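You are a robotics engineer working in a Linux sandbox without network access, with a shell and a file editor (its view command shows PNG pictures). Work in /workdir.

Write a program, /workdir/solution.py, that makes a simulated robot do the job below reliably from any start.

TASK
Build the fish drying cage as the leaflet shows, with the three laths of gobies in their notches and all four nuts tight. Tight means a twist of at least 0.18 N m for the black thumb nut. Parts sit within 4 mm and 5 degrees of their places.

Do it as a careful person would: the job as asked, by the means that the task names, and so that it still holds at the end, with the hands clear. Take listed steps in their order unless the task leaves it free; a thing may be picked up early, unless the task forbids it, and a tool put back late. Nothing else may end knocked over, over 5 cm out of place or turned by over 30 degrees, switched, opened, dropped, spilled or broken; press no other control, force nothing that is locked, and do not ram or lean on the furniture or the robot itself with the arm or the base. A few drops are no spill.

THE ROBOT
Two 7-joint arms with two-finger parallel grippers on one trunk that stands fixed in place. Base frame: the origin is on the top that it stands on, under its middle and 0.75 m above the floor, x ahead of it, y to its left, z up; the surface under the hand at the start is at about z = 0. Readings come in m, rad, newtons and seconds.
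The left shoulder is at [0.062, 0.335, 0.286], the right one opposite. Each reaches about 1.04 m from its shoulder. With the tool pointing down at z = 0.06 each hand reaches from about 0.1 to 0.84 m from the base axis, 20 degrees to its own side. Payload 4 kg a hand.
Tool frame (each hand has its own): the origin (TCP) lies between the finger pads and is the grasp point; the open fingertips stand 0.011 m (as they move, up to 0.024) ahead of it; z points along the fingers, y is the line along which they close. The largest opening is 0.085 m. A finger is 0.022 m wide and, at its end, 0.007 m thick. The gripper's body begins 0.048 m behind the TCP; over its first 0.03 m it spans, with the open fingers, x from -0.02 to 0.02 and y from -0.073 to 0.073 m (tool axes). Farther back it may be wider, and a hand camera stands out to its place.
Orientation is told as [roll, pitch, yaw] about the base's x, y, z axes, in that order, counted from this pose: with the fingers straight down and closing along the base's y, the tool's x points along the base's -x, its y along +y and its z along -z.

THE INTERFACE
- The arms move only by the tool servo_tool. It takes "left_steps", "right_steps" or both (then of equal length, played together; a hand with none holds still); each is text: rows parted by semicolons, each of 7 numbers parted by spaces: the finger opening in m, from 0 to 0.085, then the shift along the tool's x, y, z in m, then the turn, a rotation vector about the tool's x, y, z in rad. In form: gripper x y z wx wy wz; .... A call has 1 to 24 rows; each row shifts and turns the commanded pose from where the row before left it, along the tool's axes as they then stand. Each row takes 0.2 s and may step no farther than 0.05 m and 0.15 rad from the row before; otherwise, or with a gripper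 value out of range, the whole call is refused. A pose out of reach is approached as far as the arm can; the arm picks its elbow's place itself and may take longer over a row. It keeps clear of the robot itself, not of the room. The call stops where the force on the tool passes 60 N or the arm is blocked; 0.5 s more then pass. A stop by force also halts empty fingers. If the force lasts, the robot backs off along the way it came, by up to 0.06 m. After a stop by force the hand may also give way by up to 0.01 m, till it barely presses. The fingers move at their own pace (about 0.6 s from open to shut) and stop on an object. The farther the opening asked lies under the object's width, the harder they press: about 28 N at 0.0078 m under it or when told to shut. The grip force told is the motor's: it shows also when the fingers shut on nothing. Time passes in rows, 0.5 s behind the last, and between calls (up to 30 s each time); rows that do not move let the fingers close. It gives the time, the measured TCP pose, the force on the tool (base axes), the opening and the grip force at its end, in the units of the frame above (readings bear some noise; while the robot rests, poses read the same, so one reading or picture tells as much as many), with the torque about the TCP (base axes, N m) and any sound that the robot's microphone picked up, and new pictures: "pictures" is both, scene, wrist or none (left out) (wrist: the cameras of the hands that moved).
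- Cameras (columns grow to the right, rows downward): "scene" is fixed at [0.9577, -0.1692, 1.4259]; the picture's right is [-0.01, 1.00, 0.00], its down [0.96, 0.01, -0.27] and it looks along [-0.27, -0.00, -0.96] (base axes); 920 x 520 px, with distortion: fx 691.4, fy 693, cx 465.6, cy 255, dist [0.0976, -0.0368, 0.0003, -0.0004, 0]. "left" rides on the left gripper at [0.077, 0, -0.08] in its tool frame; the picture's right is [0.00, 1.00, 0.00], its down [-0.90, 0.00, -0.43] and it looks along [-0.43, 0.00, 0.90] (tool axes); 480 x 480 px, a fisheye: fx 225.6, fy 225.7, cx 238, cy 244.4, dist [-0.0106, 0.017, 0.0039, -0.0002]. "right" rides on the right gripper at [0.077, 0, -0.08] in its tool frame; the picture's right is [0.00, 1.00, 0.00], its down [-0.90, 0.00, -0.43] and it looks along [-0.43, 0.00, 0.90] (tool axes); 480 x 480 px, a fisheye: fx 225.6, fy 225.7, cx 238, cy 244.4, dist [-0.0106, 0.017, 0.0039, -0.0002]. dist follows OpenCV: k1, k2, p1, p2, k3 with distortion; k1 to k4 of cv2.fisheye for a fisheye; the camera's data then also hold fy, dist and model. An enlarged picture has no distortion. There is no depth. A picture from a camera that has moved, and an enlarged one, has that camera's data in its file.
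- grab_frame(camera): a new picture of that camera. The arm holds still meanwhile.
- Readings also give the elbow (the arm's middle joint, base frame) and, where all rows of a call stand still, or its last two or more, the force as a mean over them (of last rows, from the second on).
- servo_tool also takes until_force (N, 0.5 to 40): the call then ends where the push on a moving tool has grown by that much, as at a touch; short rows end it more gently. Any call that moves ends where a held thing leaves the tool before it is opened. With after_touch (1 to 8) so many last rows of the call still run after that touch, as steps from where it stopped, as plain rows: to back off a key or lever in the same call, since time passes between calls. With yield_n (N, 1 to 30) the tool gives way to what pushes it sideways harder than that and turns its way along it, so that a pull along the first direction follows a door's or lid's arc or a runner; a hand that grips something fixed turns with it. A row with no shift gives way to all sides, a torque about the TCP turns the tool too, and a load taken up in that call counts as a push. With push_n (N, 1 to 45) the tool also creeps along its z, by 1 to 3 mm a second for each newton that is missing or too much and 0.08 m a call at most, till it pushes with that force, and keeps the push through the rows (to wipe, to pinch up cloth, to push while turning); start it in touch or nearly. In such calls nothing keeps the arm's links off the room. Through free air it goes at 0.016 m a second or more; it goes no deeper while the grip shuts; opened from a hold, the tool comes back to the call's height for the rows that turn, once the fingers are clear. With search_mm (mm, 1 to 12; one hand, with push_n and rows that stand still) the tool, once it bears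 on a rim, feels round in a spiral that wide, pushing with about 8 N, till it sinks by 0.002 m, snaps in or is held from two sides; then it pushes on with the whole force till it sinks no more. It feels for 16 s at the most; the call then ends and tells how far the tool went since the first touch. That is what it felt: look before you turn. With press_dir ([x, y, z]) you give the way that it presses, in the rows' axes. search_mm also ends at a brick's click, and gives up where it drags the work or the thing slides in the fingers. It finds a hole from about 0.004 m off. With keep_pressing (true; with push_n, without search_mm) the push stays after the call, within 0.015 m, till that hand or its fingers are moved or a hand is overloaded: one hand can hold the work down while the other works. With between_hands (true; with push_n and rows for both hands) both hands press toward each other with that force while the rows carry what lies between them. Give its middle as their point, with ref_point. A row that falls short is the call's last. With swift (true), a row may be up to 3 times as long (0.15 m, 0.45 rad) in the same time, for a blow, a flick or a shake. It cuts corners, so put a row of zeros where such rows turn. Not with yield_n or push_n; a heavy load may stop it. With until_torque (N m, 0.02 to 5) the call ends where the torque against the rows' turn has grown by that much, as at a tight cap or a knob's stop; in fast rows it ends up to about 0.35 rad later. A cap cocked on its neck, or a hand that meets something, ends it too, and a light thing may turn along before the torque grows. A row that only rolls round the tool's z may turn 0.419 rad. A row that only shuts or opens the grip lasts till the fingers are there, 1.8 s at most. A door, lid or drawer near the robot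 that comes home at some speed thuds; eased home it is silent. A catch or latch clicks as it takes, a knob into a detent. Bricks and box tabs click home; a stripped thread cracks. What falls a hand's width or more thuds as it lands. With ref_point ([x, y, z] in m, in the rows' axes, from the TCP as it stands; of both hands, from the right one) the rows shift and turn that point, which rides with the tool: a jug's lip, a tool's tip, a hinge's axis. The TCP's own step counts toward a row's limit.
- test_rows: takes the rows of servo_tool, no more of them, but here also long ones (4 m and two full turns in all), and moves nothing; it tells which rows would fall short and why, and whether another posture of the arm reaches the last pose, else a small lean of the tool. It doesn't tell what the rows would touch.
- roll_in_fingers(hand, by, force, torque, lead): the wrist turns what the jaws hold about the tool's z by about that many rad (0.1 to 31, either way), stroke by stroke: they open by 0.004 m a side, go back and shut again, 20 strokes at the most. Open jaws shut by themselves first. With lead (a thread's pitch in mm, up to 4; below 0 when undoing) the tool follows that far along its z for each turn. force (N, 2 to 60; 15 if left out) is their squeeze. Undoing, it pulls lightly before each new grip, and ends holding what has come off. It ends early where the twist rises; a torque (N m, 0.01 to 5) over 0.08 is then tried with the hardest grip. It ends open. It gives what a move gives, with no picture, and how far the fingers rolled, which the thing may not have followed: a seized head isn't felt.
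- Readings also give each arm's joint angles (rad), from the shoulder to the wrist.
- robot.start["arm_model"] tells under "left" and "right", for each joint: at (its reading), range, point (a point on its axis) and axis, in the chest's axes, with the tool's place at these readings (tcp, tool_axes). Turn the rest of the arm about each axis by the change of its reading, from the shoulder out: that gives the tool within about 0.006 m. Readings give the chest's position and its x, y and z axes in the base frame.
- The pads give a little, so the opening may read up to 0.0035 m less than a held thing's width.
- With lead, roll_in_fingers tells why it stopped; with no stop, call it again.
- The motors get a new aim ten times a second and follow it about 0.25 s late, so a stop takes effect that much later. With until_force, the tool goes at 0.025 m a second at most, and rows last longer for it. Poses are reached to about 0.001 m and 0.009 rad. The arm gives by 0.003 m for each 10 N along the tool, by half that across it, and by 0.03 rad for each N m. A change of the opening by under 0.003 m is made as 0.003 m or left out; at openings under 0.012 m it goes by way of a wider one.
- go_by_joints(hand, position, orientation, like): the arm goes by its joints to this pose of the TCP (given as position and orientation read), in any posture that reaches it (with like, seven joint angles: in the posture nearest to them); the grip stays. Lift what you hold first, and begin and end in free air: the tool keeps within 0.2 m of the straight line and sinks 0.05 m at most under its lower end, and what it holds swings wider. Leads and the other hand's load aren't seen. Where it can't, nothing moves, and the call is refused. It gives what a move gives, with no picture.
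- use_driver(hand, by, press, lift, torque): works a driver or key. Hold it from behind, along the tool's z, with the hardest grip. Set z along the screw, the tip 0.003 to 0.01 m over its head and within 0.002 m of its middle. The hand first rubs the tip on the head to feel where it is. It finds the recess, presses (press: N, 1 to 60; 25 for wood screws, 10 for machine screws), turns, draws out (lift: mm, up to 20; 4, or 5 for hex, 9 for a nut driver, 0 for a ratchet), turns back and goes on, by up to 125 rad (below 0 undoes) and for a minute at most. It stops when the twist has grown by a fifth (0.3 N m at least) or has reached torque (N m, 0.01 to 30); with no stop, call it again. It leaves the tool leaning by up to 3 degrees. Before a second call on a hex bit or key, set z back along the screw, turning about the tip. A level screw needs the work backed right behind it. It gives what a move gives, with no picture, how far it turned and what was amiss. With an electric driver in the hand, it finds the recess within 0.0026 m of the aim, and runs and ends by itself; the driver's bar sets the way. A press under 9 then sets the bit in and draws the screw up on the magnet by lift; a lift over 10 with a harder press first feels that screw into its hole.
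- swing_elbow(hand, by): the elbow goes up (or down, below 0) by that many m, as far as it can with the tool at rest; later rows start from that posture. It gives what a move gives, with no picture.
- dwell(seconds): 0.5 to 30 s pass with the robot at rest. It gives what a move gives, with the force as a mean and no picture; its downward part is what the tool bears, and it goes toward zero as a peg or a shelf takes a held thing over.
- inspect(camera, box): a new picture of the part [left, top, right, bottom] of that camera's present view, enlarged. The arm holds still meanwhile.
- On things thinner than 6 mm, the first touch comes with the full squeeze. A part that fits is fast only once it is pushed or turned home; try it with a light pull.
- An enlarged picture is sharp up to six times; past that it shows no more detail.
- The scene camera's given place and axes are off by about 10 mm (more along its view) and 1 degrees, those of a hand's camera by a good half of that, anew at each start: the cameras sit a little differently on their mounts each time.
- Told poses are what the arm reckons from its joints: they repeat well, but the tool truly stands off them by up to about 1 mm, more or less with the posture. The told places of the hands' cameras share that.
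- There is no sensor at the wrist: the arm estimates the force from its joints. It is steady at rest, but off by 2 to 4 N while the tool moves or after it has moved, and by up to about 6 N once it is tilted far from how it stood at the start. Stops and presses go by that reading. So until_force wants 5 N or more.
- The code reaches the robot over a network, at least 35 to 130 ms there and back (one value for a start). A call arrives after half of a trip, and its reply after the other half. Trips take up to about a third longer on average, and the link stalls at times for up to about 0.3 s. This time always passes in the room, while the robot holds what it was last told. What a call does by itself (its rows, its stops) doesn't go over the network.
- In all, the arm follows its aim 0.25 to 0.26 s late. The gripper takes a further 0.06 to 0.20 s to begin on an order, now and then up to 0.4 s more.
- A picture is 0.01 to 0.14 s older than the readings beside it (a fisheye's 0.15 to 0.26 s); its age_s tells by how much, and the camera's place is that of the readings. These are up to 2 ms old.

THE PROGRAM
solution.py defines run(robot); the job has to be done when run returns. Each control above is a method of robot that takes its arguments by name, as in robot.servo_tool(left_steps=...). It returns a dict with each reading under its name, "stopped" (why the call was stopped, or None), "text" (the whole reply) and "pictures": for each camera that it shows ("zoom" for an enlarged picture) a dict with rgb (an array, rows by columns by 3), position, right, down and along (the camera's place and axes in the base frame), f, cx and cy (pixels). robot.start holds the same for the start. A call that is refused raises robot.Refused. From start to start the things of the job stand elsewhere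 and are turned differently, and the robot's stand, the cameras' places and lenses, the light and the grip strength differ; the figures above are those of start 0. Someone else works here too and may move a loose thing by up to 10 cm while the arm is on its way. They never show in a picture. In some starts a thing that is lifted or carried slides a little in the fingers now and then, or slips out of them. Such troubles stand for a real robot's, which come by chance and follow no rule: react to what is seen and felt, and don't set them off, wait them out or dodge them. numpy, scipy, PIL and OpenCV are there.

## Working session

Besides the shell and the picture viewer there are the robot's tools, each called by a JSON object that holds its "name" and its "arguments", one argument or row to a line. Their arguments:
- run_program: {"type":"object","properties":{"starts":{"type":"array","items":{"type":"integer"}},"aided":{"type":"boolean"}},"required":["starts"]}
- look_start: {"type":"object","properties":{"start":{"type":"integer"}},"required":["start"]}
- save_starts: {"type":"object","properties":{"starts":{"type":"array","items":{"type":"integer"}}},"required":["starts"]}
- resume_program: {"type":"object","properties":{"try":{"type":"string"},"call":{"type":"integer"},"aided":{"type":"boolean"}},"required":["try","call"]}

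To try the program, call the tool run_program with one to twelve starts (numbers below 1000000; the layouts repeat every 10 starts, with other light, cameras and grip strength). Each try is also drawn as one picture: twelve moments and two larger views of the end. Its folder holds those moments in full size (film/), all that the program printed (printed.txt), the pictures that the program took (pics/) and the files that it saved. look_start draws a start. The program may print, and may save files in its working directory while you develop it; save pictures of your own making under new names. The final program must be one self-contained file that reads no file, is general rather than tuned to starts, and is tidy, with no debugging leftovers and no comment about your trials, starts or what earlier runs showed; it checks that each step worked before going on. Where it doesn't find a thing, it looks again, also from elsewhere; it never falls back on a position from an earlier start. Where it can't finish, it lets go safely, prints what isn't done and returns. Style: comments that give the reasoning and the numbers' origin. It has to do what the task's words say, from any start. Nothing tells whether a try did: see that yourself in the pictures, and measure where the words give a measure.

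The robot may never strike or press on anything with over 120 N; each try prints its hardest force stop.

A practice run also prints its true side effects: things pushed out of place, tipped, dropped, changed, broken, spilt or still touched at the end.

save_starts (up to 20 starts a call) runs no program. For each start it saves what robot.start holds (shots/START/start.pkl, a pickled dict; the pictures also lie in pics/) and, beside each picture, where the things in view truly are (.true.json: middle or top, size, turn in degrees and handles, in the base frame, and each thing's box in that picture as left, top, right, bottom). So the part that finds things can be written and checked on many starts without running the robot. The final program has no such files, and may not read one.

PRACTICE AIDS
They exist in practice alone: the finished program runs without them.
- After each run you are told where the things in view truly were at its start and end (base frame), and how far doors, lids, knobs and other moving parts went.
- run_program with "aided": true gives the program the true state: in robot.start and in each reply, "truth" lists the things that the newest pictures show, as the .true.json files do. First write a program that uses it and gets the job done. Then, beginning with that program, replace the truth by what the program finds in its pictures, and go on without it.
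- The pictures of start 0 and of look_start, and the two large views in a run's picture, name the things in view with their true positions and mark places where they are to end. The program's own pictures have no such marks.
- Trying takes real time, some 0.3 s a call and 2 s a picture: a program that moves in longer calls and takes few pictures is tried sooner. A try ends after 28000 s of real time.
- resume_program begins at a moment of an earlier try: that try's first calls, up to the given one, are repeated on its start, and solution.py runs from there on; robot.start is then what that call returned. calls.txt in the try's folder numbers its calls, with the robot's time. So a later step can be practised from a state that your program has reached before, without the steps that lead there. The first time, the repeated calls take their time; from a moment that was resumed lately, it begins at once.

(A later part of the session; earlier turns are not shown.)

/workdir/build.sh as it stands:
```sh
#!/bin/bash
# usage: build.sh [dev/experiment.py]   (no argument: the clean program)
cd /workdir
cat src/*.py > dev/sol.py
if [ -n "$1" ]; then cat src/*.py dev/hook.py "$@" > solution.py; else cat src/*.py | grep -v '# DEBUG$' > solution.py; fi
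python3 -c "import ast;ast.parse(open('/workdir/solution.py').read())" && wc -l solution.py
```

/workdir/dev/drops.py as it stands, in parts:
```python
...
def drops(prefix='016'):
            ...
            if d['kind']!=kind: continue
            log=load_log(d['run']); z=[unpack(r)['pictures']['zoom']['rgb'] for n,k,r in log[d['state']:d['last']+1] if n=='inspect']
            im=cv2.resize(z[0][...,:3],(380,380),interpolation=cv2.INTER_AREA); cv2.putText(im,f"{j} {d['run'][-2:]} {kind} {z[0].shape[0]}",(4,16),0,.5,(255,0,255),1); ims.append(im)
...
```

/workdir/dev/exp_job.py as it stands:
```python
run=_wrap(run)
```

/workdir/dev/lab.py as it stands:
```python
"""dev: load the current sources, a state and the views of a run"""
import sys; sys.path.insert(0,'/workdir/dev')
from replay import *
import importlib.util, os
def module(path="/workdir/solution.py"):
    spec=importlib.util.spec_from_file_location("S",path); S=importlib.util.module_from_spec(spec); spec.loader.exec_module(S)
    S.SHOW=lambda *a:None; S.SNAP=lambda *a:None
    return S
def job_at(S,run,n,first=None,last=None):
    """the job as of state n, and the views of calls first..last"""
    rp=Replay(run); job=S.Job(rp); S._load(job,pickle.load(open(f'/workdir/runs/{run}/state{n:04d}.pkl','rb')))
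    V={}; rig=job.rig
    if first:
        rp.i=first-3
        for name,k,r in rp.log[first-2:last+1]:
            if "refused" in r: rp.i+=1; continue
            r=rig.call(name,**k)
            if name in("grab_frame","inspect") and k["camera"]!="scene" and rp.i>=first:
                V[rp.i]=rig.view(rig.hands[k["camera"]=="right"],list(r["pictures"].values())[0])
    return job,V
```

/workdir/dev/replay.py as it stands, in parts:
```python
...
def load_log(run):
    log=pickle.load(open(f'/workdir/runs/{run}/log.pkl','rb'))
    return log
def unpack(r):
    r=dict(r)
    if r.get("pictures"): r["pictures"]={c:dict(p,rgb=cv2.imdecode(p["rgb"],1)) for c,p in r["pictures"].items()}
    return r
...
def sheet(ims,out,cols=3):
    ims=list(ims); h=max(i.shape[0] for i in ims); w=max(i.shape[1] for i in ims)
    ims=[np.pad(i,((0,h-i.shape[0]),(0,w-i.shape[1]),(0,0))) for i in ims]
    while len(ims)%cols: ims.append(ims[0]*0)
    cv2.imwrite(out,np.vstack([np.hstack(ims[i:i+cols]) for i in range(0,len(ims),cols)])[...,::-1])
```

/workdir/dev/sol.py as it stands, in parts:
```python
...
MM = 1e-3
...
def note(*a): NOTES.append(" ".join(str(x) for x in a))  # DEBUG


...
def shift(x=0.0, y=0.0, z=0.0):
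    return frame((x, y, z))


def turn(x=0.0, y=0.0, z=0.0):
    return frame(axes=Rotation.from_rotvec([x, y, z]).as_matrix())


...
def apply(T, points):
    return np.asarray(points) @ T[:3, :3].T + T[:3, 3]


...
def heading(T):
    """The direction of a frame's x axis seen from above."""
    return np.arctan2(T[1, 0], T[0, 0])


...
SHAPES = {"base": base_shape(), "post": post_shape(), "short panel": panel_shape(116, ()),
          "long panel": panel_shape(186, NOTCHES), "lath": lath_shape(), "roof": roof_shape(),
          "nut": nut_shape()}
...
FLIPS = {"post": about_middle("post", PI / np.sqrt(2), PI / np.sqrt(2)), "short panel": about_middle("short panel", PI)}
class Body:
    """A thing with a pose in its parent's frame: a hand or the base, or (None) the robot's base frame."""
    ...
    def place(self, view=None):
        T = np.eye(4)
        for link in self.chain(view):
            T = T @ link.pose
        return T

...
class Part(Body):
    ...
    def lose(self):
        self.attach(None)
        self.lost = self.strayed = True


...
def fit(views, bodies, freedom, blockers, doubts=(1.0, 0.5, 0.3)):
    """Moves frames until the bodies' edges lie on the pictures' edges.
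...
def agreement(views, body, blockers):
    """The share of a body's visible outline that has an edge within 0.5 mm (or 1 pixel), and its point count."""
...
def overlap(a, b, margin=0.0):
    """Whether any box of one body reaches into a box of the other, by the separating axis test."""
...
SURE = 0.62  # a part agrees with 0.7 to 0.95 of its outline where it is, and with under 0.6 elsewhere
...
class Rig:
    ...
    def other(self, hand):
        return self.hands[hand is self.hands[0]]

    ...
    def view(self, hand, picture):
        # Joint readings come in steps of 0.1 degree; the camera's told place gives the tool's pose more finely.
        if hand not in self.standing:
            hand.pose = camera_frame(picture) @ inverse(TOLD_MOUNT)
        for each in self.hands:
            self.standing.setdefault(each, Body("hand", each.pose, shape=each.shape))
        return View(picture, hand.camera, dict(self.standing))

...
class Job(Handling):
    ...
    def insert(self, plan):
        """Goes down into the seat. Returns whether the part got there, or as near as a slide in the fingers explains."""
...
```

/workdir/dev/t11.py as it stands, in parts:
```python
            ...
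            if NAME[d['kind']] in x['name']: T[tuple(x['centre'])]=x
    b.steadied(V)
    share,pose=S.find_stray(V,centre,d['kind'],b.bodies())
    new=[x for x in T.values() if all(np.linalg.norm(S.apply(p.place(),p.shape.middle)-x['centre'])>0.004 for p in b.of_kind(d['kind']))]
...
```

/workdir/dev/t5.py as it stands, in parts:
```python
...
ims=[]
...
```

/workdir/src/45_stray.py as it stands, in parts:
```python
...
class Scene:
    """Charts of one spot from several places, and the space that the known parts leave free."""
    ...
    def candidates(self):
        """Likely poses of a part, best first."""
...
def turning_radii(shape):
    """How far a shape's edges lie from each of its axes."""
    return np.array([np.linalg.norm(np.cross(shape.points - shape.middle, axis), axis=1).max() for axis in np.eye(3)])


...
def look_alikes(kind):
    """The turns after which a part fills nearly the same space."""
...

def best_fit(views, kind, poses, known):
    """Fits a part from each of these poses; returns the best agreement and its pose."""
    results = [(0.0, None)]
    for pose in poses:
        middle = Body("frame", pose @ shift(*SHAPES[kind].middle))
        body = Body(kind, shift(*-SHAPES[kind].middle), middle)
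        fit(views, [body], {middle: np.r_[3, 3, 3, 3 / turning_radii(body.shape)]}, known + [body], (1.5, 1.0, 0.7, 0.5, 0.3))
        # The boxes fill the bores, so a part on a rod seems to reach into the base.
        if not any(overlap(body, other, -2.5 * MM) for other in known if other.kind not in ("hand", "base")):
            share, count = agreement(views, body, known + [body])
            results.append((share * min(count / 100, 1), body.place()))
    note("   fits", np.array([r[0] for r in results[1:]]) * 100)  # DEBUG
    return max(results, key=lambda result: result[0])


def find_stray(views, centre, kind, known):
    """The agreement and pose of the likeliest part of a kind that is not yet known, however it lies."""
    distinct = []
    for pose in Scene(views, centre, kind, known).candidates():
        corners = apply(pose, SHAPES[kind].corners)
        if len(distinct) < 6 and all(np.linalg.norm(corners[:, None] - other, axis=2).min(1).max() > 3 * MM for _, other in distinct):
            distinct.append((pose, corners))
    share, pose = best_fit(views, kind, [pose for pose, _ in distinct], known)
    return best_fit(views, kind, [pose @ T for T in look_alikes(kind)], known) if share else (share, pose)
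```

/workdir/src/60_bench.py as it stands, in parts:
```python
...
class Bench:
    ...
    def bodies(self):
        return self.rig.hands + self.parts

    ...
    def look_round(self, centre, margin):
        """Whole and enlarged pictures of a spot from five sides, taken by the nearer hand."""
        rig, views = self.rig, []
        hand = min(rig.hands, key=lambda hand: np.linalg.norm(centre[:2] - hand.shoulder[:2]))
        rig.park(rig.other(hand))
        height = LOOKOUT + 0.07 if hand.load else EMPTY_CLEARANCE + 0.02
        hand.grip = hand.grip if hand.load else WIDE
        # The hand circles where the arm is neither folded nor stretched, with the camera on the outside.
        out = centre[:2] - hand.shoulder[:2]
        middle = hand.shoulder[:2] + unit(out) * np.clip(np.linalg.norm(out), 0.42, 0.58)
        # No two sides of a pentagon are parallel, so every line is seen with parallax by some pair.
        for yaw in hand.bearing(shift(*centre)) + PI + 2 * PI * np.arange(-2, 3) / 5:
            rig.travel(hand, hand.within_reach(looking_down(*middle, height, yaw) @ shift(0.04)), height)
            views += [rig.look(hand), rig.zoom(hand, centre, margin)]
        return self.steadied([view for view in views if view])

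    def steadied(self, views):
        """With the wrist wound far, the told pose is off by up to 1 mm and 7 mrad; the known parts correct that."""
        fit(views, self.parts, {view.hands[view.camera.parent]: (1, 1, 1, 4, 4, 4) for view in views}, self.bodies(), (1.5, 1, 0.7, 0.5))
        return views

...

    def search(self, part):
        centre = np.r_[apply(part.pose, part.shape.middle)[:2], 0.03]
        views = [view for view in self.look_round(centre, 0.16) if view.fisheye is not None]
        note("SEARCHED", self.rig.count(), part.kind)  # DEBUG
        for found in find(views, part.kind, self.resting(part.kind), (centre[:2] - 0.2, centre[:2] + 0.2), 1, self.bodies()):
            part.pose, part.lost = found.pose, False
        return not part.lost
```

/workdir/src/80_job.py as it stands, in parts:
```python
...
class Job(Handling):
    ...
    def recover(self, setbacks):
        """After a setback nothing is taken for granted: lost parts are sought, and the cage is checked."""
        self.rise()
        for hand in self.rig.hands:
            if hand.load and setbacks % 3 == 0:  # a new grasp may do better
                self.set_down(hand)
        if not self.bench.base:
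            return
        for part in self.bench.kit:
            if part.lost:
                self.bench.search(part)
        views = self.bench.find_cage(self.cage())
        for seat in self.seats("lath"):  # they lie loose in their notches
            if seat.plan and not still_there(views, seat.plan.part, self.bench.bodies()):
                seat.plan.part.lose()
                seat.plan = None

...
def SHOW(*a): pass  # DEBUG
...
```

View /workdir/start0/pics/000_scene.png

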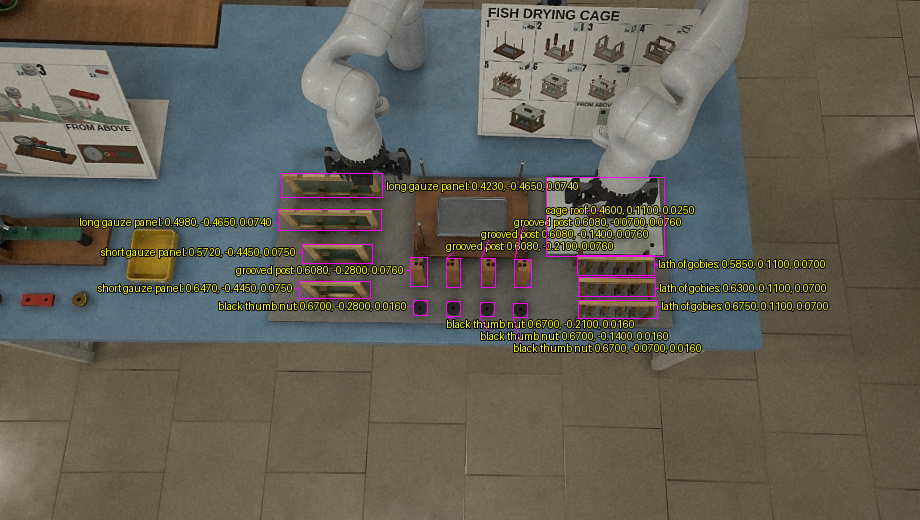

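```bash
cd /workdir; cat > dev/show_drop.py <<'E'
from drops import *
D=drops(sys.argv[2] if sys.argv[2:] else '016'); ims=[]
for j in map(int,sys.argv[1].split(',')):
    d=D[j]; log=load_log(d['run']); z=[unpack(r)['pictures']['zoom']['rgb'] for n,k,r in log[d['state']:d['last']+1] if n=='inspect']
    for a in z[:4]:
        im=cv2.resize(a[...,:3],(400,400),interpolation=cv2.INTER_AREA); cv2.putText(im,f"{j} {d['kind']}",(4,16),0,.5,(255,0,255),1); ims.append(im)
sheet(ims,'/tmp/d.png',4)
E
python3 dev/show_drop.py 21,29,47,5,53; cat dev/replay.py | head -50
```

```text
"""dev: load logs, replay them, draw overlays"""
import sys, pickle, importlib, cv2, numpy as np, glob
sys.path.insert(0,'/workdir/dev')
def load_log(run):
    log=pickle.load(open(f'/workdir/runs/{run}/log.pkl','rb'))
    return log
def unpack(r):
    r=dict(r)
    if r.get("pictures"): r["pictures"]={c:dict(p,rgb=cv2.imdecode(p["rgb"],1)) for c,p in r["pictures"].items()}
    return r
class End(BaseException): pass
class Replay:
    class Refused(Exception): pass
    def __init__(s,run,stop=None):
        s.log=load_log(run); s.start=unpack(s.log[0][2]); s.i=0; s.stop=stop
    def __getattr__(s,name):
        def g(**k):
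            s.i+=1
            if s.i>=len(s.log) or (s.stop and s.i>s.stop): raise End(f"end at {s.i}")
            n,kk,r=s.log[s.i]
            if n!=name: raise End(f"diverged at {s.i}: {name} vs {n}")
            if "refused" in r: raise s.Refused(r["refused"])
            return unpack(r)
        return g
def views_of(S,run,stop=None):
    """all views of a log, with a rig"""
    log=load_log(run); rp=Replay(run); rig=S.Rig(rp); V=[]
    for n,k,r in log[1:stop]:
        if "refused" in r: rp.i+=1; continue
        r=rig.call(n,**k)
        if n in("grab_frame","inspect") and k["camera"]!="scene":
            h=rig.hands[k["camera"]=="right"]; v=rig.view(h,list(r["pictures"].values())[0]); v.index=rp.i; V.append(v)
    return rig,V
def draw(S,view,bodies,blockers,up=1.5,label=""):
    im=cv2.resize(view.rgb.astype(np.uint8),None,fx=up,fy=up,interpolation=cv2.INTER_CUBIC)
    for c in S.contours([view],bodies,blockers):
        off,st=c.nearest_edges(0.3e-3); ok=(np.abs(off)<np.maximum(1,0.5e-3*c.scale))&(st>S.FAINT)
        for u,cr,o in zip(c.pixels,c.crease,ok):
            cv2.circle(im,tuple(int(a) for a in np.round(((u+.5)*up-.5)*16)),14,((0,255,0) if not cr else (0,200,255)) if o else (255,0,0),-1,cv2.LINE_AA,4)
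    cv2.putText(im,label,(4,16),0,.5,(255,0,255),1)
    return im
def sheet(ims,out,cols=3):
    ims=list(ims); h=max(i.shape[0] for i in ims); w=max(i.shape[1] for i in ims)
    ims=[np.pad(i,((0,h-i.shape[0]),(0,w-i.shape[1]),(0,0))) for i in ims]
    while len(ims)%cols: ims.append(ims[0]*0)
    cv2.imwrite(out,np.vstack([np.hstack(ims[i:i+cols]) for i in range(0,len(ims),cols)])[...,::-1])
```

View /tmp/d.png

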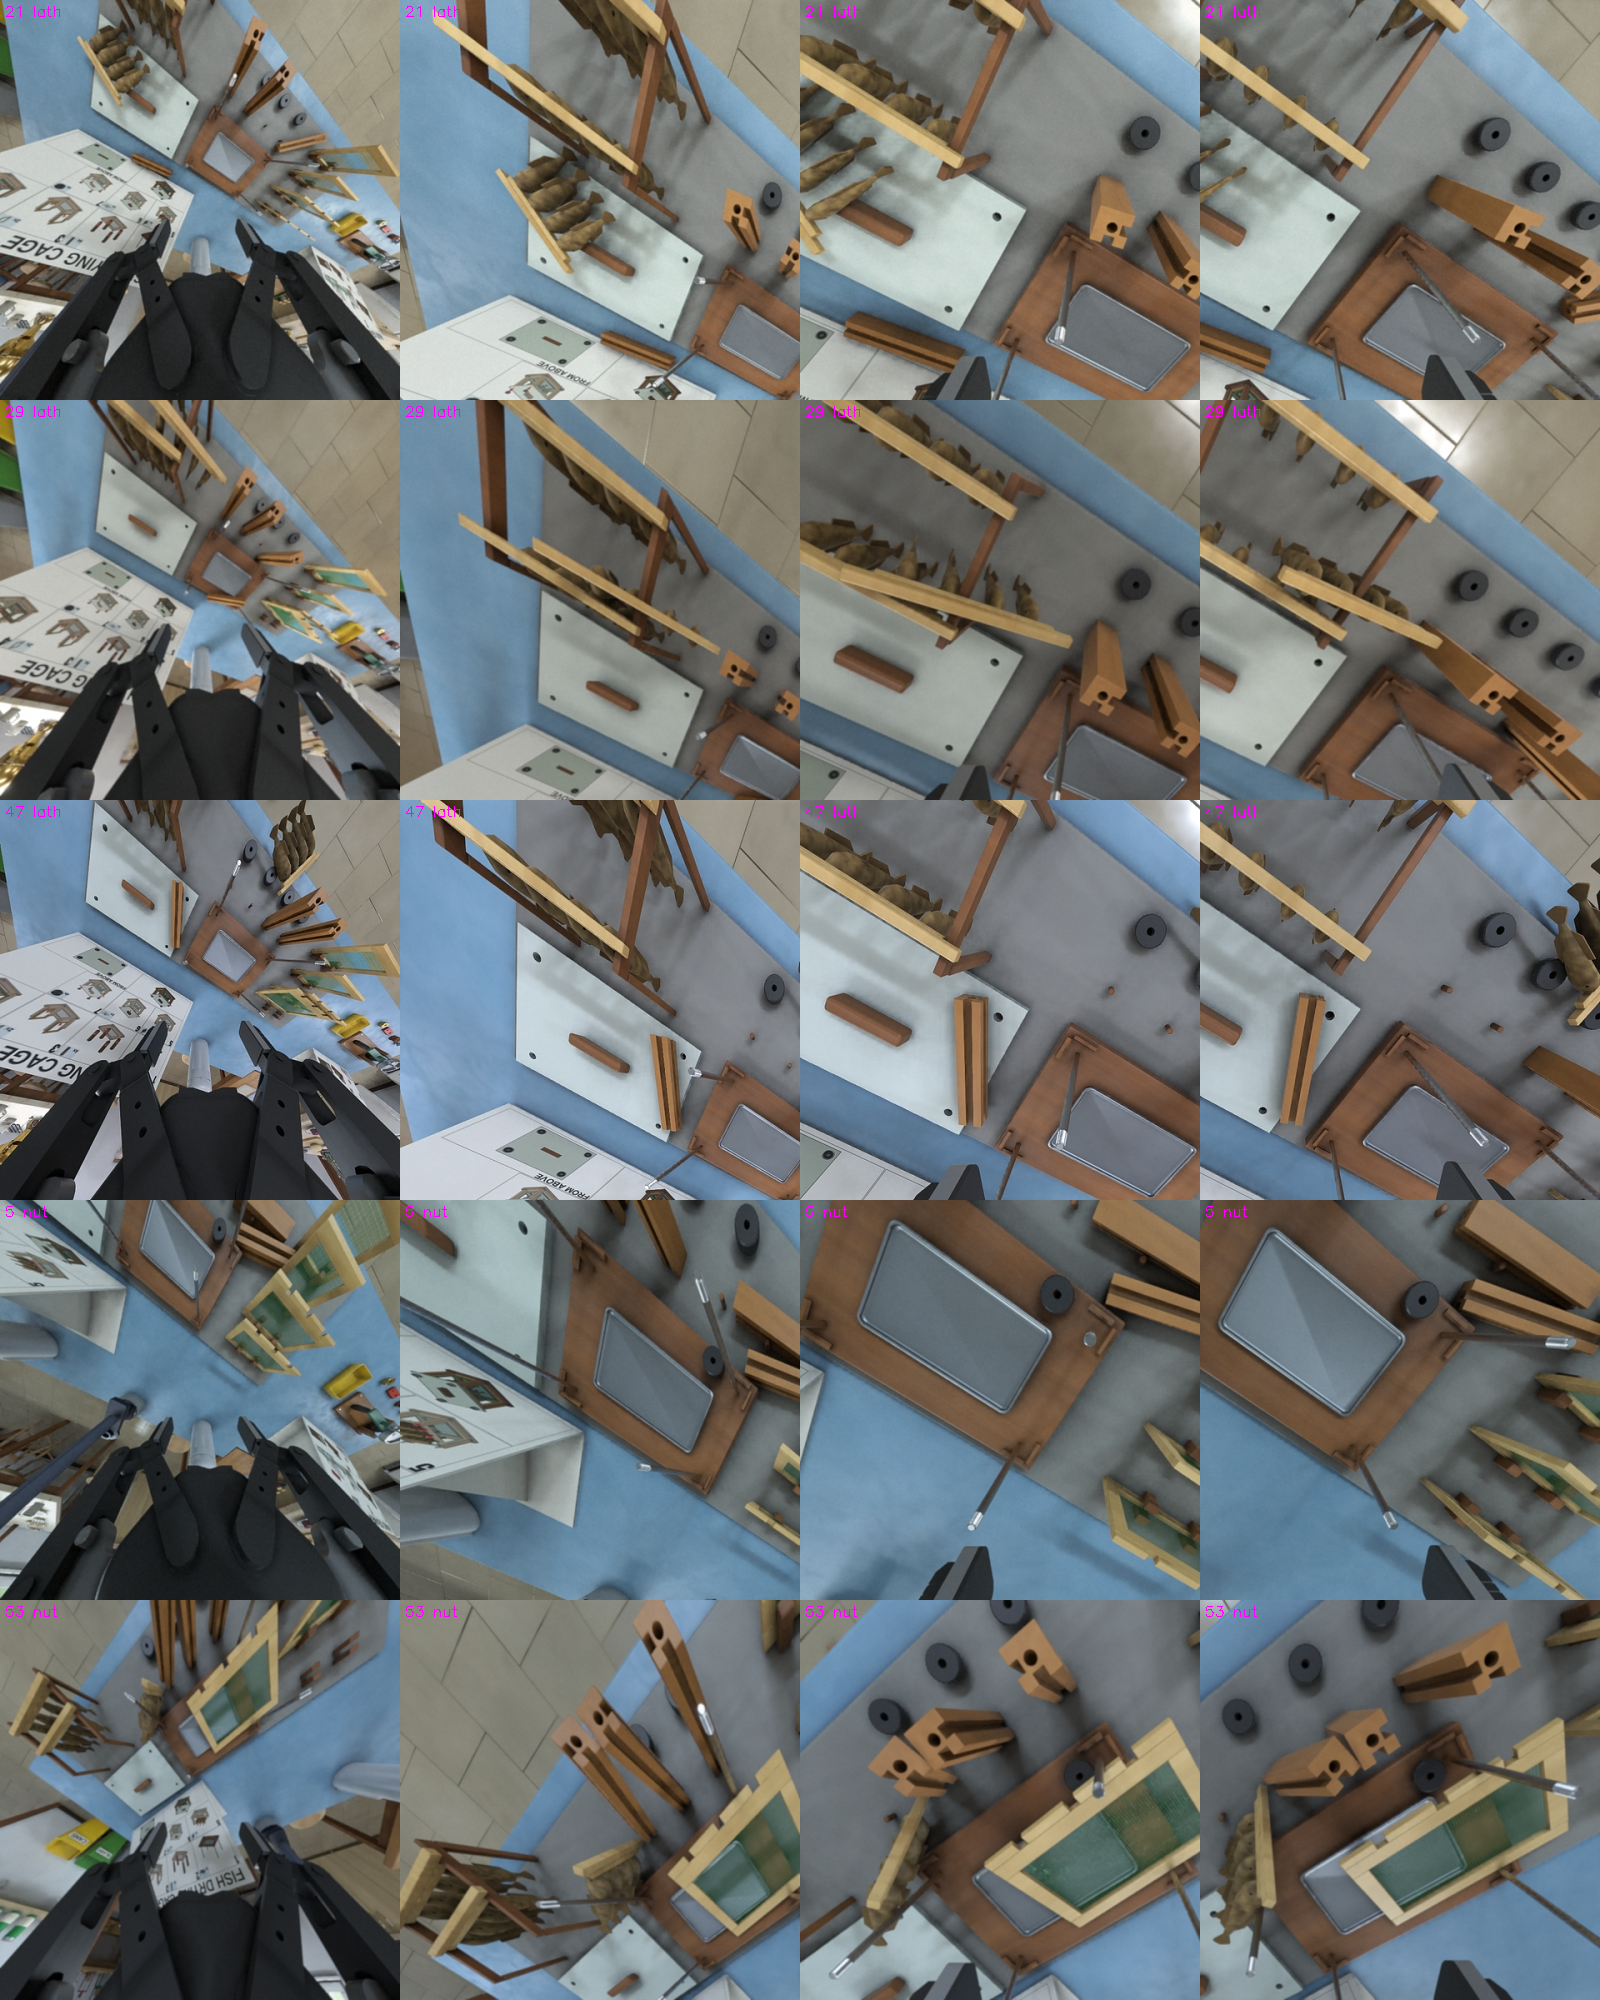

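```bash
cd /workdir; python3 - <<'E'
import re
p='src/45_stray.py'; s=open(p).read()
old=s[s.index('def best_fit('):]
new='''def best_fit(views, kind, poses, known):
    """Fits a part from each of these poses; returns the agreement and the pose of the one that explains most edges."""
    results = [(-np.inf, 0.0, None)]
    for pose in poses:
        middle = Body("frame", pose @ shift(*SHAPES[kind].middle))
        body = Body(kind, shift(*-SHAPES[kind].middle), middle)
        fit(views, [body], {middle: np.r_[3, 3, 3, 3 / turning_radii(body.shape)]}, known + [body], (1.5, 1.0, 0.7, 0.5, 0.3))
        sunk = apply(body.place(), body.shape.points)[:, 2].min() < -4 * MM
        # The boxes fill the bores, so a part on a rod seems to reach into the base.
        if not sunk and not any(overlap(body, other, -2.5 * MM) for other in known if other.kind not in ("hand", "base")):
            share, count = agreement(views, body, known + [body])
            results.append((count * (share - 0.55), share * min(count / 100, 1), body.place()))
    note("   fits", [(round(r[0]), round(r[1] * 100)) for r in results[1:]])  # DEBUG
    return max(results, key=lambda result: result[0])[1:]


def find_stray(views, centre, kind, known, guesses=()):
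    """The agreement and pose of the likeliest part of a kind that is not yet known, however it lies."""
    distinct = []
    for pose in [*guesses, *Scene(views, centre, kind, known).candidates()]:
        corners = apply(pose, SHAPES[kind].corners)
        if len(distinct) < 8 and all(np.linalg.norm(corners[:, None] - other, axis=2).min(1).max() > 3 * MM for _, other in distinct):
            distinct.append((pose, corners))
    share, pose = best_fit(views, kind, [pose for pose, _ in distinct], known)
    return best_fit(views, kind, [pose @ T for T in look_alikes(kind)], known) if share else (share, pose)
'''
open(p,'w').write(s.replace(old,new))
E
./build.sh dev/exp_job.py; (python3 dev/t11.py "short panel,long panel" v > /tmp/panel.txt 2>&1 &) ; python3 dev/t11.py "30,42,54,22,41" v > /tmp/nut.txt 2>&1; sleep 150; cut -c1-330 /tmp/panel.txt /tmp/nut.txt
```

```text
2160 solution.py
2 40 short panel 0.85 tilt 140 (41, array([ 407., -324.,   59.]), array([-0., -0.,  1.])) 9s cands [74. 74. 74. 74. 74. 74. 74. 74.] fits [(518, 85)] fits [(518, 85)]
7 short panel none [([0.507, -0.339, 0.064], 90), ([0.641, -0.246, 0.074], 4)]
8 41 long panel 0.78 tilt 51 (52, array([ 441., -156.,   63.]), array([ 1., -0.,  1.])) 12s cands [77. 76. 76. 76. 76. 76. 76. 76.] fits [(640, 78)] fits [(639, 78), (144, 60)]
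11 long panel none [([0.467, -0.265, 0.091], 38), ([0.503, -0.265, 0.074], 8)]
12 42 short panel 0.89 tilt 90 (90, array([ 550., -103.,   64.]), array([-0., -1.,  1.])) 11s cands [74. 74. 74. 73. 73. 73. 73. 73.] fits [(659, 89), (-106, 47), (-159, 45), (-157, 43), (-154, 45)] fits [(658, 89)]
17 43 short panel 0.89 tilt 3 (4, array([ 573., -443.,   74.]), array([ 1., -0.,  1.])) 11s cands [75. 74. 74. 74. 74. 74. 73. 73.] fits [(666, 89)] fits [(666, 89)]
18 43 long panel 0.83 tilt 111 (110, array([ 368., -462.,   25.]), array([ 0., -0.,  1.])) 10s cands [89. 89. 88. 88. 88. 88. 88. 88.] fits [(734, 83)] fits [(734, 83), (197, 62)]
23 short panel none [([0.528, -0.442, 0.085], 42), ([0.648, -0.449, 0.074], 4)]
24 44 long panel 0.76 tilt 14 (14, array([ 422., -443.,   94.]), array([-0.,  0.,  1.])) 15s cands [69. 68. 68. 68. 67. 56. 55. 55.] fits [(583, 76), (-38, 54), (203, 62)] fits [(583, 76), (220, 63)]
27 45 short panel 0.38 tilt 91 (4, array([ 573., -446.,   74.]), array([-29., 272.,  13.])) 12s cands [44. 44. 44. 44. 44. 44. 44. 44.] fits [(-216, 36), (-187, 39), (-196, 38), (-226, 36), (-250, 33), (-197, 38), (-181, 39), (-213, 37)] fits [(-192, 38)]
28 long panel none [([0.472, -0.455, 0.073], 15), ([0.503, -0.465, 0.074], 8)]
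35 long panel none [([0.462, -0.425, 0.085], 43), ([0.503, -0.465, 0.074], 8)]
36 48 short panel 0.91 tilt 108 (72, array([ 575., -372.,   30.]), array([ 0., -0., -0.])) 10s cands [84. 83. 83. 83. 83. 83. 83. 83.] fits [(739, 90), (744, 91)] fits [(745, 91)]
39 short panel none [([0.486, -0.335, 0.081], 67)]
45 50 short panel 0.88 tilt 2 (2, array([ 572., -444.,   75.]), array([ 0., -0., -0.])) 11s cands [75. 74. 74. 74. 74. 74. 73. 73.] fits [(660, 88)] fits [(660, 88)]
46 long panel none [([0.474, -0.435, 0.068], 27), ([0.503, -0.465, 0.074], 8)]
51 51 short panel 0.81 tilt 177 (2, array([ 567., -244.,   75.]), array([-0., -1., -1.])) 11s cands [71. 71. 71. 70. 70. 70. 70. 70.] fits [(474, 81)] fits [(473, 81)]
52 51 long panel 0.87 tilt 67 (67, array([471., -45.,  59.]), array([ 0., -0., -1.])) 11s cands [86. 86. 86. 86. 86. 86. 86. 86.] fits [(1055, 87)] fits [(1054, 87), (380, 67)]
22 44 nut 0.94 tilt 3 (0, array([ 670., -289.,   16.]), array([-1.,  1., -1.])) 8s cands [68. 59. 59. 57. 57. 54. 51. 50.] fits [(46, 66), (46, 66), (47, 66)] fits [(46, 66), (118, 94)]
30 45 nut 0.80 tilt 179 (180, array([ 654., -239.,   16.]), array([-0.,  1., -1.])) 7s cands [70. 70. 69. 69. 55. 54. 54. 51.] fits [(80, 82), (95, 87), (101, 79), (88, 85)] fits [(102, 80), (88, 84)]
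41 49 nut 0.93 tilt 0 (0, array([ 666., -280.,   16.]), array([ 0., -0., -1.])) 7s cands [77. 60. 59. 59. 56. 54. 53. 53.] fits [(116, 94), (46, 66), (44, 66), (45, 66)] fits [(116, 93), (48, 67)]
42 49 roof 0.90 tilt 123 (57, array([ 471., -122.,  148.]), array([  1.,  21., -14.])) 12s cands [55. 55. 54. 54. 54. 54. 53. 53.] fits [(723, 81), (778, 90), (725, 81)] fits [(778, 90), (723, 81)]
54 51 roof 0.96 tilt 0 (0, array([459., 309.,  25.]), array([-0.,  0.,  0.])) 10s cands [88. 88. 88. 88. 88. 88. 88. 88.] fits [(922, 96)] fits [(922, 96)]
```

```bash
cd /workdir; python3 dev/show_drop.py 7,11,23,28,39; cp /tmp/d.png /tmp/d1.png; grep -h "^DROP" runs/016*/notes.txt | grep panel | head -20
```

```text
DROP #165 short panel row 8 at [ 530.5 -376.6  211.3]
DROP #240 short panel row 6 at [ 546.6 -206.7  210.7]
DROP #272 long panel row 7 at [ 477.4 -121.1  211.6]
DROP #176 long panel row 1 at [ 422.9 -265.3  148.2]
DROP #210 short panel row 10 at [ 512.3 -144.8  210.7]
DROP #145 short panel row 3 at [ 570. -445.  211.]
DROP #187 long panel row 4 at [ 429.8 -458.2  215.1]
DROP #199 short panel row 2 at [ 569.4 -444.   191.4]
DROP #231 long panel row 5 at [ 424.3 -445.7  212. ]
DROP #194 short panel row 5 at [ 556.5 -421.9  208.9]
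DROP #226 long panel row 6 at [ 434.7 -432.5  210.5]
DROP #178 long panel row 7 at [ 441.9 -419.4  211.5]
DROP #212 short panel row 9 at [ 521.7 -359.9  212.4]
DROP #172 short panel row 7 at [ 543.  -395.6  210.5]
DROP #133 short panel row 3 at [ 569.5 -444.   209.9]
DROP #173 long panel row 7 at [ 442.7 -419.7  210.9]
DROP #214 short panel row 3 at [ 569.1 -244.4  211.1]
DROP #248 long panel row 9 at [410.1 -39.6 212.2]
DROP #130 short panel row 6 at [ 547.5 -161.   209.7]
DROP #183 long panel row 4 at [ 495.7 -243.2  209.5]
```

View /tmp/d1.png

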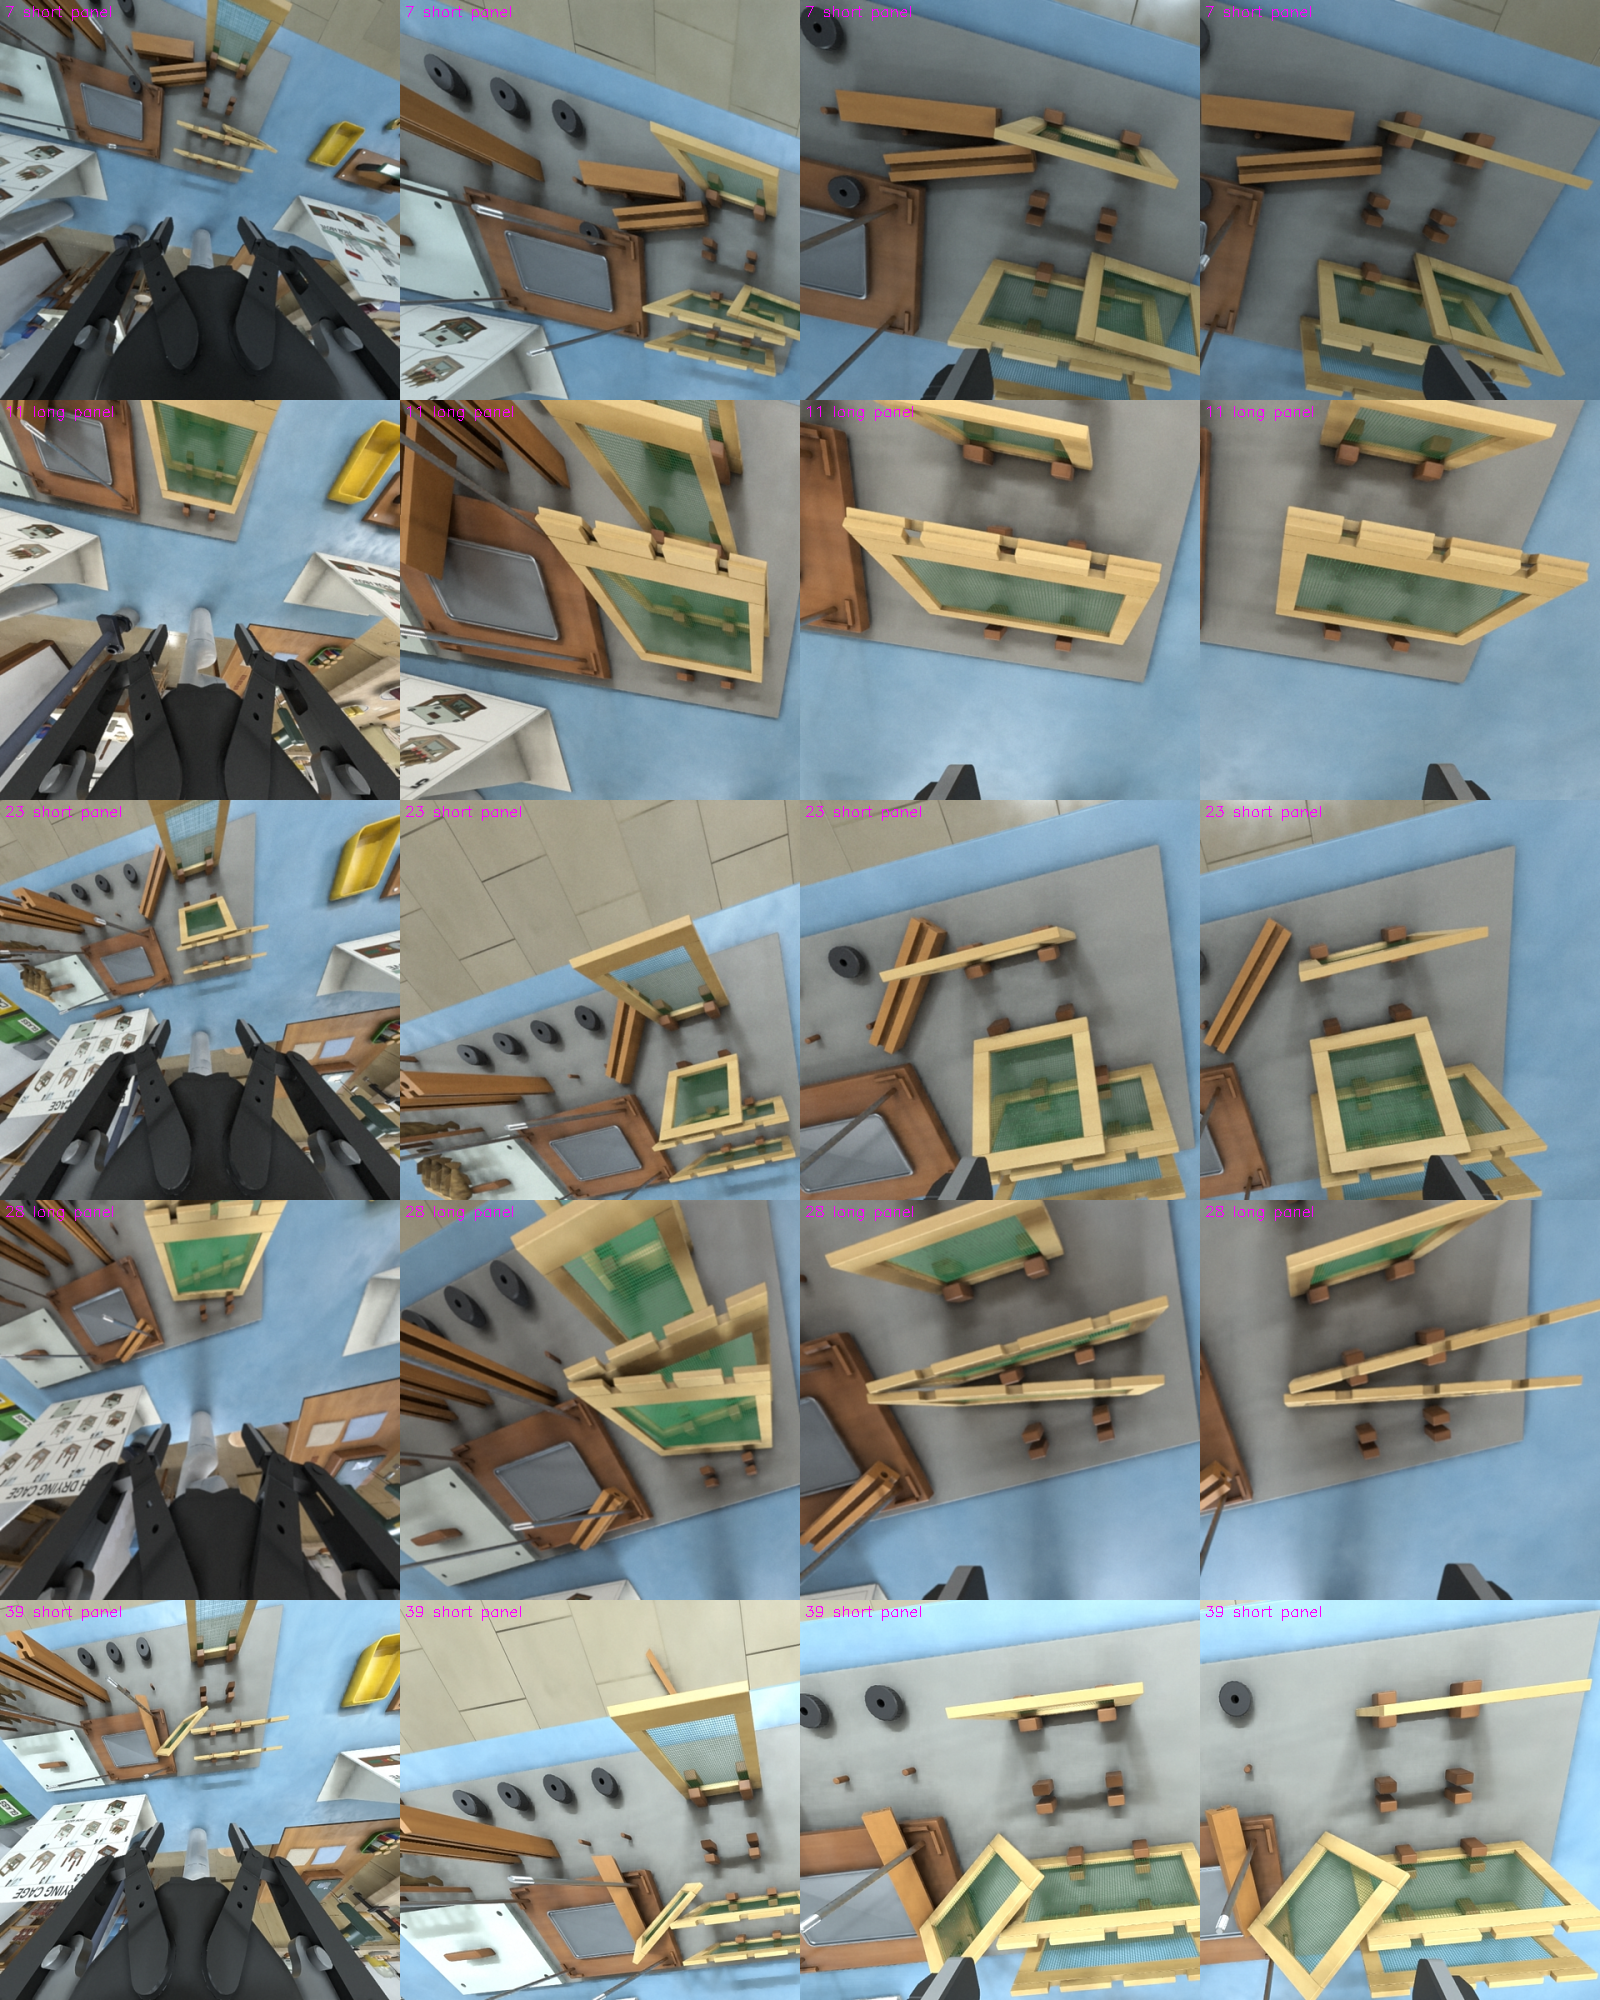

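```bash
cd /workdir; python3 - <<'E'
def sub(p,old,new):
    s=open(p).read(); assert s.count(old)==1,(p,old[:60],s.count(old)); open(p,'w').write(s.replace(old,new))
p='src/60_bench.py'; s=open(p).read()
s=s[:s.index('    def search(self, part):')]+'''    def review(self, views, centre):
        """What falls may push other loose parts aside or knock them over."""
        for part in self.parts:
            if part.parent is None and part is not self.base and np.linalg.norm(apply(part.pose, part.shape.middle) - centre) < 0.25:
                share, count = agreement(views, part, self.bodies())
                if count > 60 and share < FOUND:
                    _, pose = best_fit(views, part.kind, [part.pose] + leanings(part), [body for body in self.bodies() if body is not part])
                    part.pose = part.pose if pose is None else pose
                    note("   review", part.kind, "%.2f -> %.2f" % (share, agreement(views, part, self.bodies())[0]))  # DEBUG
                    if agreement(views, part, self.bodies())[0] < 0.5:
                        part.lose()

    def identify(self, views, centre):
        """Takes a close look at what these pictures show of the lost parts; returns whether that found one."""
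        lost = {part.kind: part for part in self.kit if part.lost}
        guesses = [(*find_stray(views, centre, kind, self.bodies(), [part.pose]), part) for kind, part in lost.items()]
        for share, pose, part in sorted(guesses, key=lambda guess: -guess[0]):
            note(self.rig.count(), "guess", part.kind, "%.2f" % share, pose is not None and pose[:3, 3] * 1e3)  # DEBUG
            if share > SURE:
                middle = apply(pose, part.shape.middle)
                close = self.look_round(middle, part.shape.reach + 0.01)
                share, pose = find_stray(close, middle, part.kind, self.bodies(), [pose])
                note(self.rig.count(), "close", part.kind, "%.2f" % share, pose is not None and (apply(pose, part.shape.middle) * 1e3, round(np.degrees(np.arccos(np.clip(pose[2, 2], -1, 1))))))  # DEBUG
                if share > FOUND:
                    part.pose, part.lost = pose @ FLIPS[part.kind] if part.kind in FLIPS and pose[2, 2] < 0 else pose, False
                    SHOW(self, close[1::2], [part], "found")  # DEBUG
                    return True
        return False

    def search(self, everywhere):
        """Looks for the lost parts round the places where they were last, and then, if asked, all over the table."""
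        places = [apply(part.pose, part.shape.middle)[:2] for part in self.kit if part.lost]
        if places and everywhere:
            grid = np.array(list(itertools.product((0.42, 0.62), np.arange(-0.6, 0.61, 0.24))))
            places += list(grid[np.argsort(np.linalg.norm(grid - places[0], axis=1))])
        for place in places:
            if any(part.lost for part in self.kit):
                centre = np.r_[place, 0.04]
                views = self.look_round(centre, 0.18)
                self.review(views, centre)
                while self.identify(views, centre):
                    pass
'''
open(p,'w').write(s)
sub(p,'''        self.parts, {view''','''        self.parts, {view''') if 0 else None
sub(p,'''        """Whole and enlarged pictures of a spot from five sides, taken by the nearer hand."""
        rig, views = self.rig, []
        hand = min(rig.hands, key=lambda hand: np.linalg.norm(centre[:2] - hand.shoulder[:2]))''','''        """Whole and enlarged pictures of a spot from five sides, taken by the nearer hand unless a load is in its view."""
        rig, views = self.rig, []
        hand = min(rig.hands, key=lambda hand: np.linalg.norm(centre[:2] - hand.shoulder[:2]) + 0.3 * bool(hand.load))''')
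sub('src/45_stray.py','''def best_fit(''','''def leanings(part):
    """The poses to which a push may have tipped a panel in its stand."""
    if "panel" not in part.kind:
        return []
    upright = shift(*part.pose[:3, 3]) @ turn(z=heading(part.pose))
    # The slot is 30 mm deep, and the panel tips about its middle.
    return [upright @ shift(z=15 * MM) @ turn(x=lean) @ shift(z=-15 * MM) for lean in np.arange(-0.16, 0.17, 0.04)]


FOUND = 0.72  # seen from all round, a part agrees with 0.75 to 0.95 of its outline, and clutter with under 0.7


def best_fit(''')
sub('src/80_job.py','''        for part in self.bench.kit:
            if part.lost:
                self.bench.search(part)
''','''        self.bench.search(everywhere=setbacks in (2, 4))
''')
# test script: review first
sub('dev/t11.py','''    b.steadied(V)
''','''    b.steadied(V); b.review(V,np.r_[centre[:2],0.04])
''')
E
./build.sh dev/exp_job.py; (python3 dev/t11.py "7,11,23,27,28" v > /tmp/panel.txt 2>&1 &) ; python3 dev/t11.py "35,39,46,29,21" v > /tmp/nut.txt 2>&1; sleep 8; cut -c1-830 /tmp/panel.txt /tmp/nut.txt
```

```text
2205 solution.py
7 41 short panel 0.79 tilt 90 (90, array([ 507., -339.,   64.]), array([-1., -1.,  0.])) 19s fits [(-516, 35), (573, 78), (17, 56), (-117, 50), (-241, 45), (-452, 36), (-466, 37), (-511, 34), (-639, 29), (-647, 28)] review long panel 0.34 -> 0.78 fits [(-355, 36), (-363, 36), (-208, 44), (354, 76), (354, 76), (-301, 39), (-308, 38), (-412, 33), (-423, 34), (-543, 29)] review short panel 0.31 -> 0.76 fits [(59, 82)] review nut 0.67 -> 0.82 cands [73. 73. 73. 73. 73. 73. 73. 73.] fits [(406, 78), (406, 78), (416, 79), (64, 59)] fits [(415, 79)]
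11 42 long panel 0.90 tilt 38 (38, array([ 467., -265.,   91.]), array([-1., -0.,  0.])) 16s fits [(-211, 47), (-637, 34), (-670, 33), (-652, 33), (-632, 34), (-447, 40), (-410, 40), (-275, 45), (-139, 50), (417, 70)] review long panel 0.46 -> 0.70 cands [75. 75. 74. 74. 74. 74. 73. 73.] fits [(1222, 90)] fits [(1222, 90), (460, 69)]
23 44 short panel 0.90 tilt 138 (42, array([ 528., -442.,   85.]), array([-1., -0.,  1.])) 19s fits [(-359, 39), (557, 77), (87, 58), (82, 58), (-206, 47), (-561, 32), (-358, 40), (-334, 40), (-513, 34), (-463, 36)] review long panel 0.36 -> 0.77 fits [(-28, 53), (-476, 31), (-419, 34), (-431, 33), (-250, 42), (-279, 40), (504, 84), (483, 82), (-202, 44), (-380, 35)] review short panel 0.29 -> 0.84 cands [85. 84. 84. 83. 83. 83. 83. 83.] fits [(757, 90), (756, 90)] fits [(756, 90)]
27 45 short panel 0.38 tilt 91 (4, array([ 573., -446.,   74.]), array([-29., 272.,  13.])) 12s cands [44. 44. 44. 44. 44. 44. 44. 44.] fits [(-216, 36), (-187, 39), (-196, 38), (-226, 36), (-250, 33), (-197, 38), (-181, 39), (-213, 37)] fits [(-192, 38)]
21 44 lath 0.73 tilt 59 (81, array([497., 169.,  38.]), array([-213., -145.,  -38.])) 10s fits [(439, 90)] review post 0.38 -> 0.90 cands [70. 70. 70. 70. 69. 69. 69. 69.] fits [(86, 74), (50, 67), (99, 72), (72, 71), (98, 72), (48, 67), (100, 72), (70, 67)] fits [(99, 72), (-32, 51), (149, 73), (104, 68)]
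29 45 lath 0.81 tilt 56 (22, array([607.,  50.,  77.]), array([-237., -278.,  -47.])) 8s fits [(33, 59)] review lath 0.48 -> 0.59 fits [(51, 83)] review nut 0.69 -> 0.83 cands [70. 69. 69. 69. 69. 69. 69. 69.] fits [(30, 71), (86, 79), (90, 80), (29, 71), (82, 78), (24, 67), (30, 71), (26, 69)] fits [(92, 81), (21, 61), (54, 78), (-15, 50)]
35 48 long panel 0.85 tilt 42 (43, array([ 462., -425.,   85.]), array([-0.,  0.,  0.])) 19s fits [(-253, 46), (-756, 28), (-648, 31), (-819, 27), (-754, 30), (-622, 34), (-358, 42), (-302, 44), (34, 56), (592, 78)] review long panel 0.44 -> 0.78 cands [73. 73. 72. 72. 72. 72. 72. 72.] fits [(1033, 85)] fits [(1033, 85), (460, 69)]
39 49 short panel 0.88 tilt 113 (67, array([ 486., -335.,   81.]), array([ 0., -0.,  0.])) 17s fits [(-261, 44), (721, 82), (-23, 54), (-93, 52), (-275, 44), (-413, 38), (-264, 44), (-404, 38), (-479, 35), (-471, 36)] review long panel 0.38 -> 0.82 cands [77. 77. 76. 76. 76. 76. 76. 76.] fits [(612, 88)] fits [(612, 88)]
46 50 long panel 0.83 tilt 27 (27, array([ 474., -435.,   68.]), array([ 1., -0.,  0.])) 16s fits [(-232, 47), (-598, 34), (-726, 31), (-723, 31), (-649, 34), (-477, 39), (-248, 46), (83, 58), (-61, 53), (372, 68)] review long panel 0.47 -> 0.68 cands [77. 76. 76. 76. 76. 76. 76. 76.] fits [(866, 82)] fits [(873, 83), (333, 66)]
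```

```bash
cd /workdir; tail -1 /tmp/panel.txt | cut -c1-600; python3 dev/show_drop.py 27,29,42; cat > /tmp/q.py <<'E'
import sys; sys.path.insert(0,'/workdir/dev')
from drops import *
S=module(); D=drops(); np.set_printoptions(precision=0,suppress=True,linewidth=200)
d=D[27]; job,V=job_at(S,d['run'],d['state'],d['state']+3,d['last']); V=list(V.values()); b=job.bench
for p in b.kit: print(p.kind,p.lost,p.place()[:3,3]*1e3)
print(d)
E
python3 /tmp/q.py
```

```text
28 45 long panel 0.64 tilt 14 (15, array([ 472., -455.,   73.]), array([0., 0., 1.])) 18s fits [(-265, 46), (-786, 27), (-851, 26), (-792, 29), (-773, 30), (-506, 38), (-553, 35), (-298, 44), (-5, 55), (-95, 52)] review long panel 0.46 -> 0.55 fits [(112, 70), (-149, 33), (-81, 43), (-90, 42), (11, 57), (111, 70), (112, 70), (-54, 48), (-56, 47), (-90, 43)] review short panel 0.69 -> 0.70 cands [74. 73. 73. 73. 73. 73. 72. 72.] fits [(248, 64), (260, 64)] fits [(252, 64), (94, 59)]
base False [ 472. -175.   27.]
long panel False [ 420. -465.    8.]
long panel False [ 495. -465.    8.]
lath False [628. 114. 115.]
lath False [676. 117. 102.]
short panel False [ 645. -444.    8.]
short panel True [ 556. -422.  209.]
post True [ 537. -275.  229.]
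post True [ 573. -243.  220.]
post False [ 607. -139.    7.]
post False [607. -69.   7.]
nut False [ 670. -279.    7.]
nut False [669. -69.   6.]
nut False [ 669. -140.    8.]
nut False [ 669. -209.    7.]
roof True [ 472. -175.   27.]
lath True [ 472. -175.   27.]
{'run': '016_start45', 'kind': 'short panel', 'state': 196, 'last': 211, 'at': array([ 1., -0.,  0.])}
```

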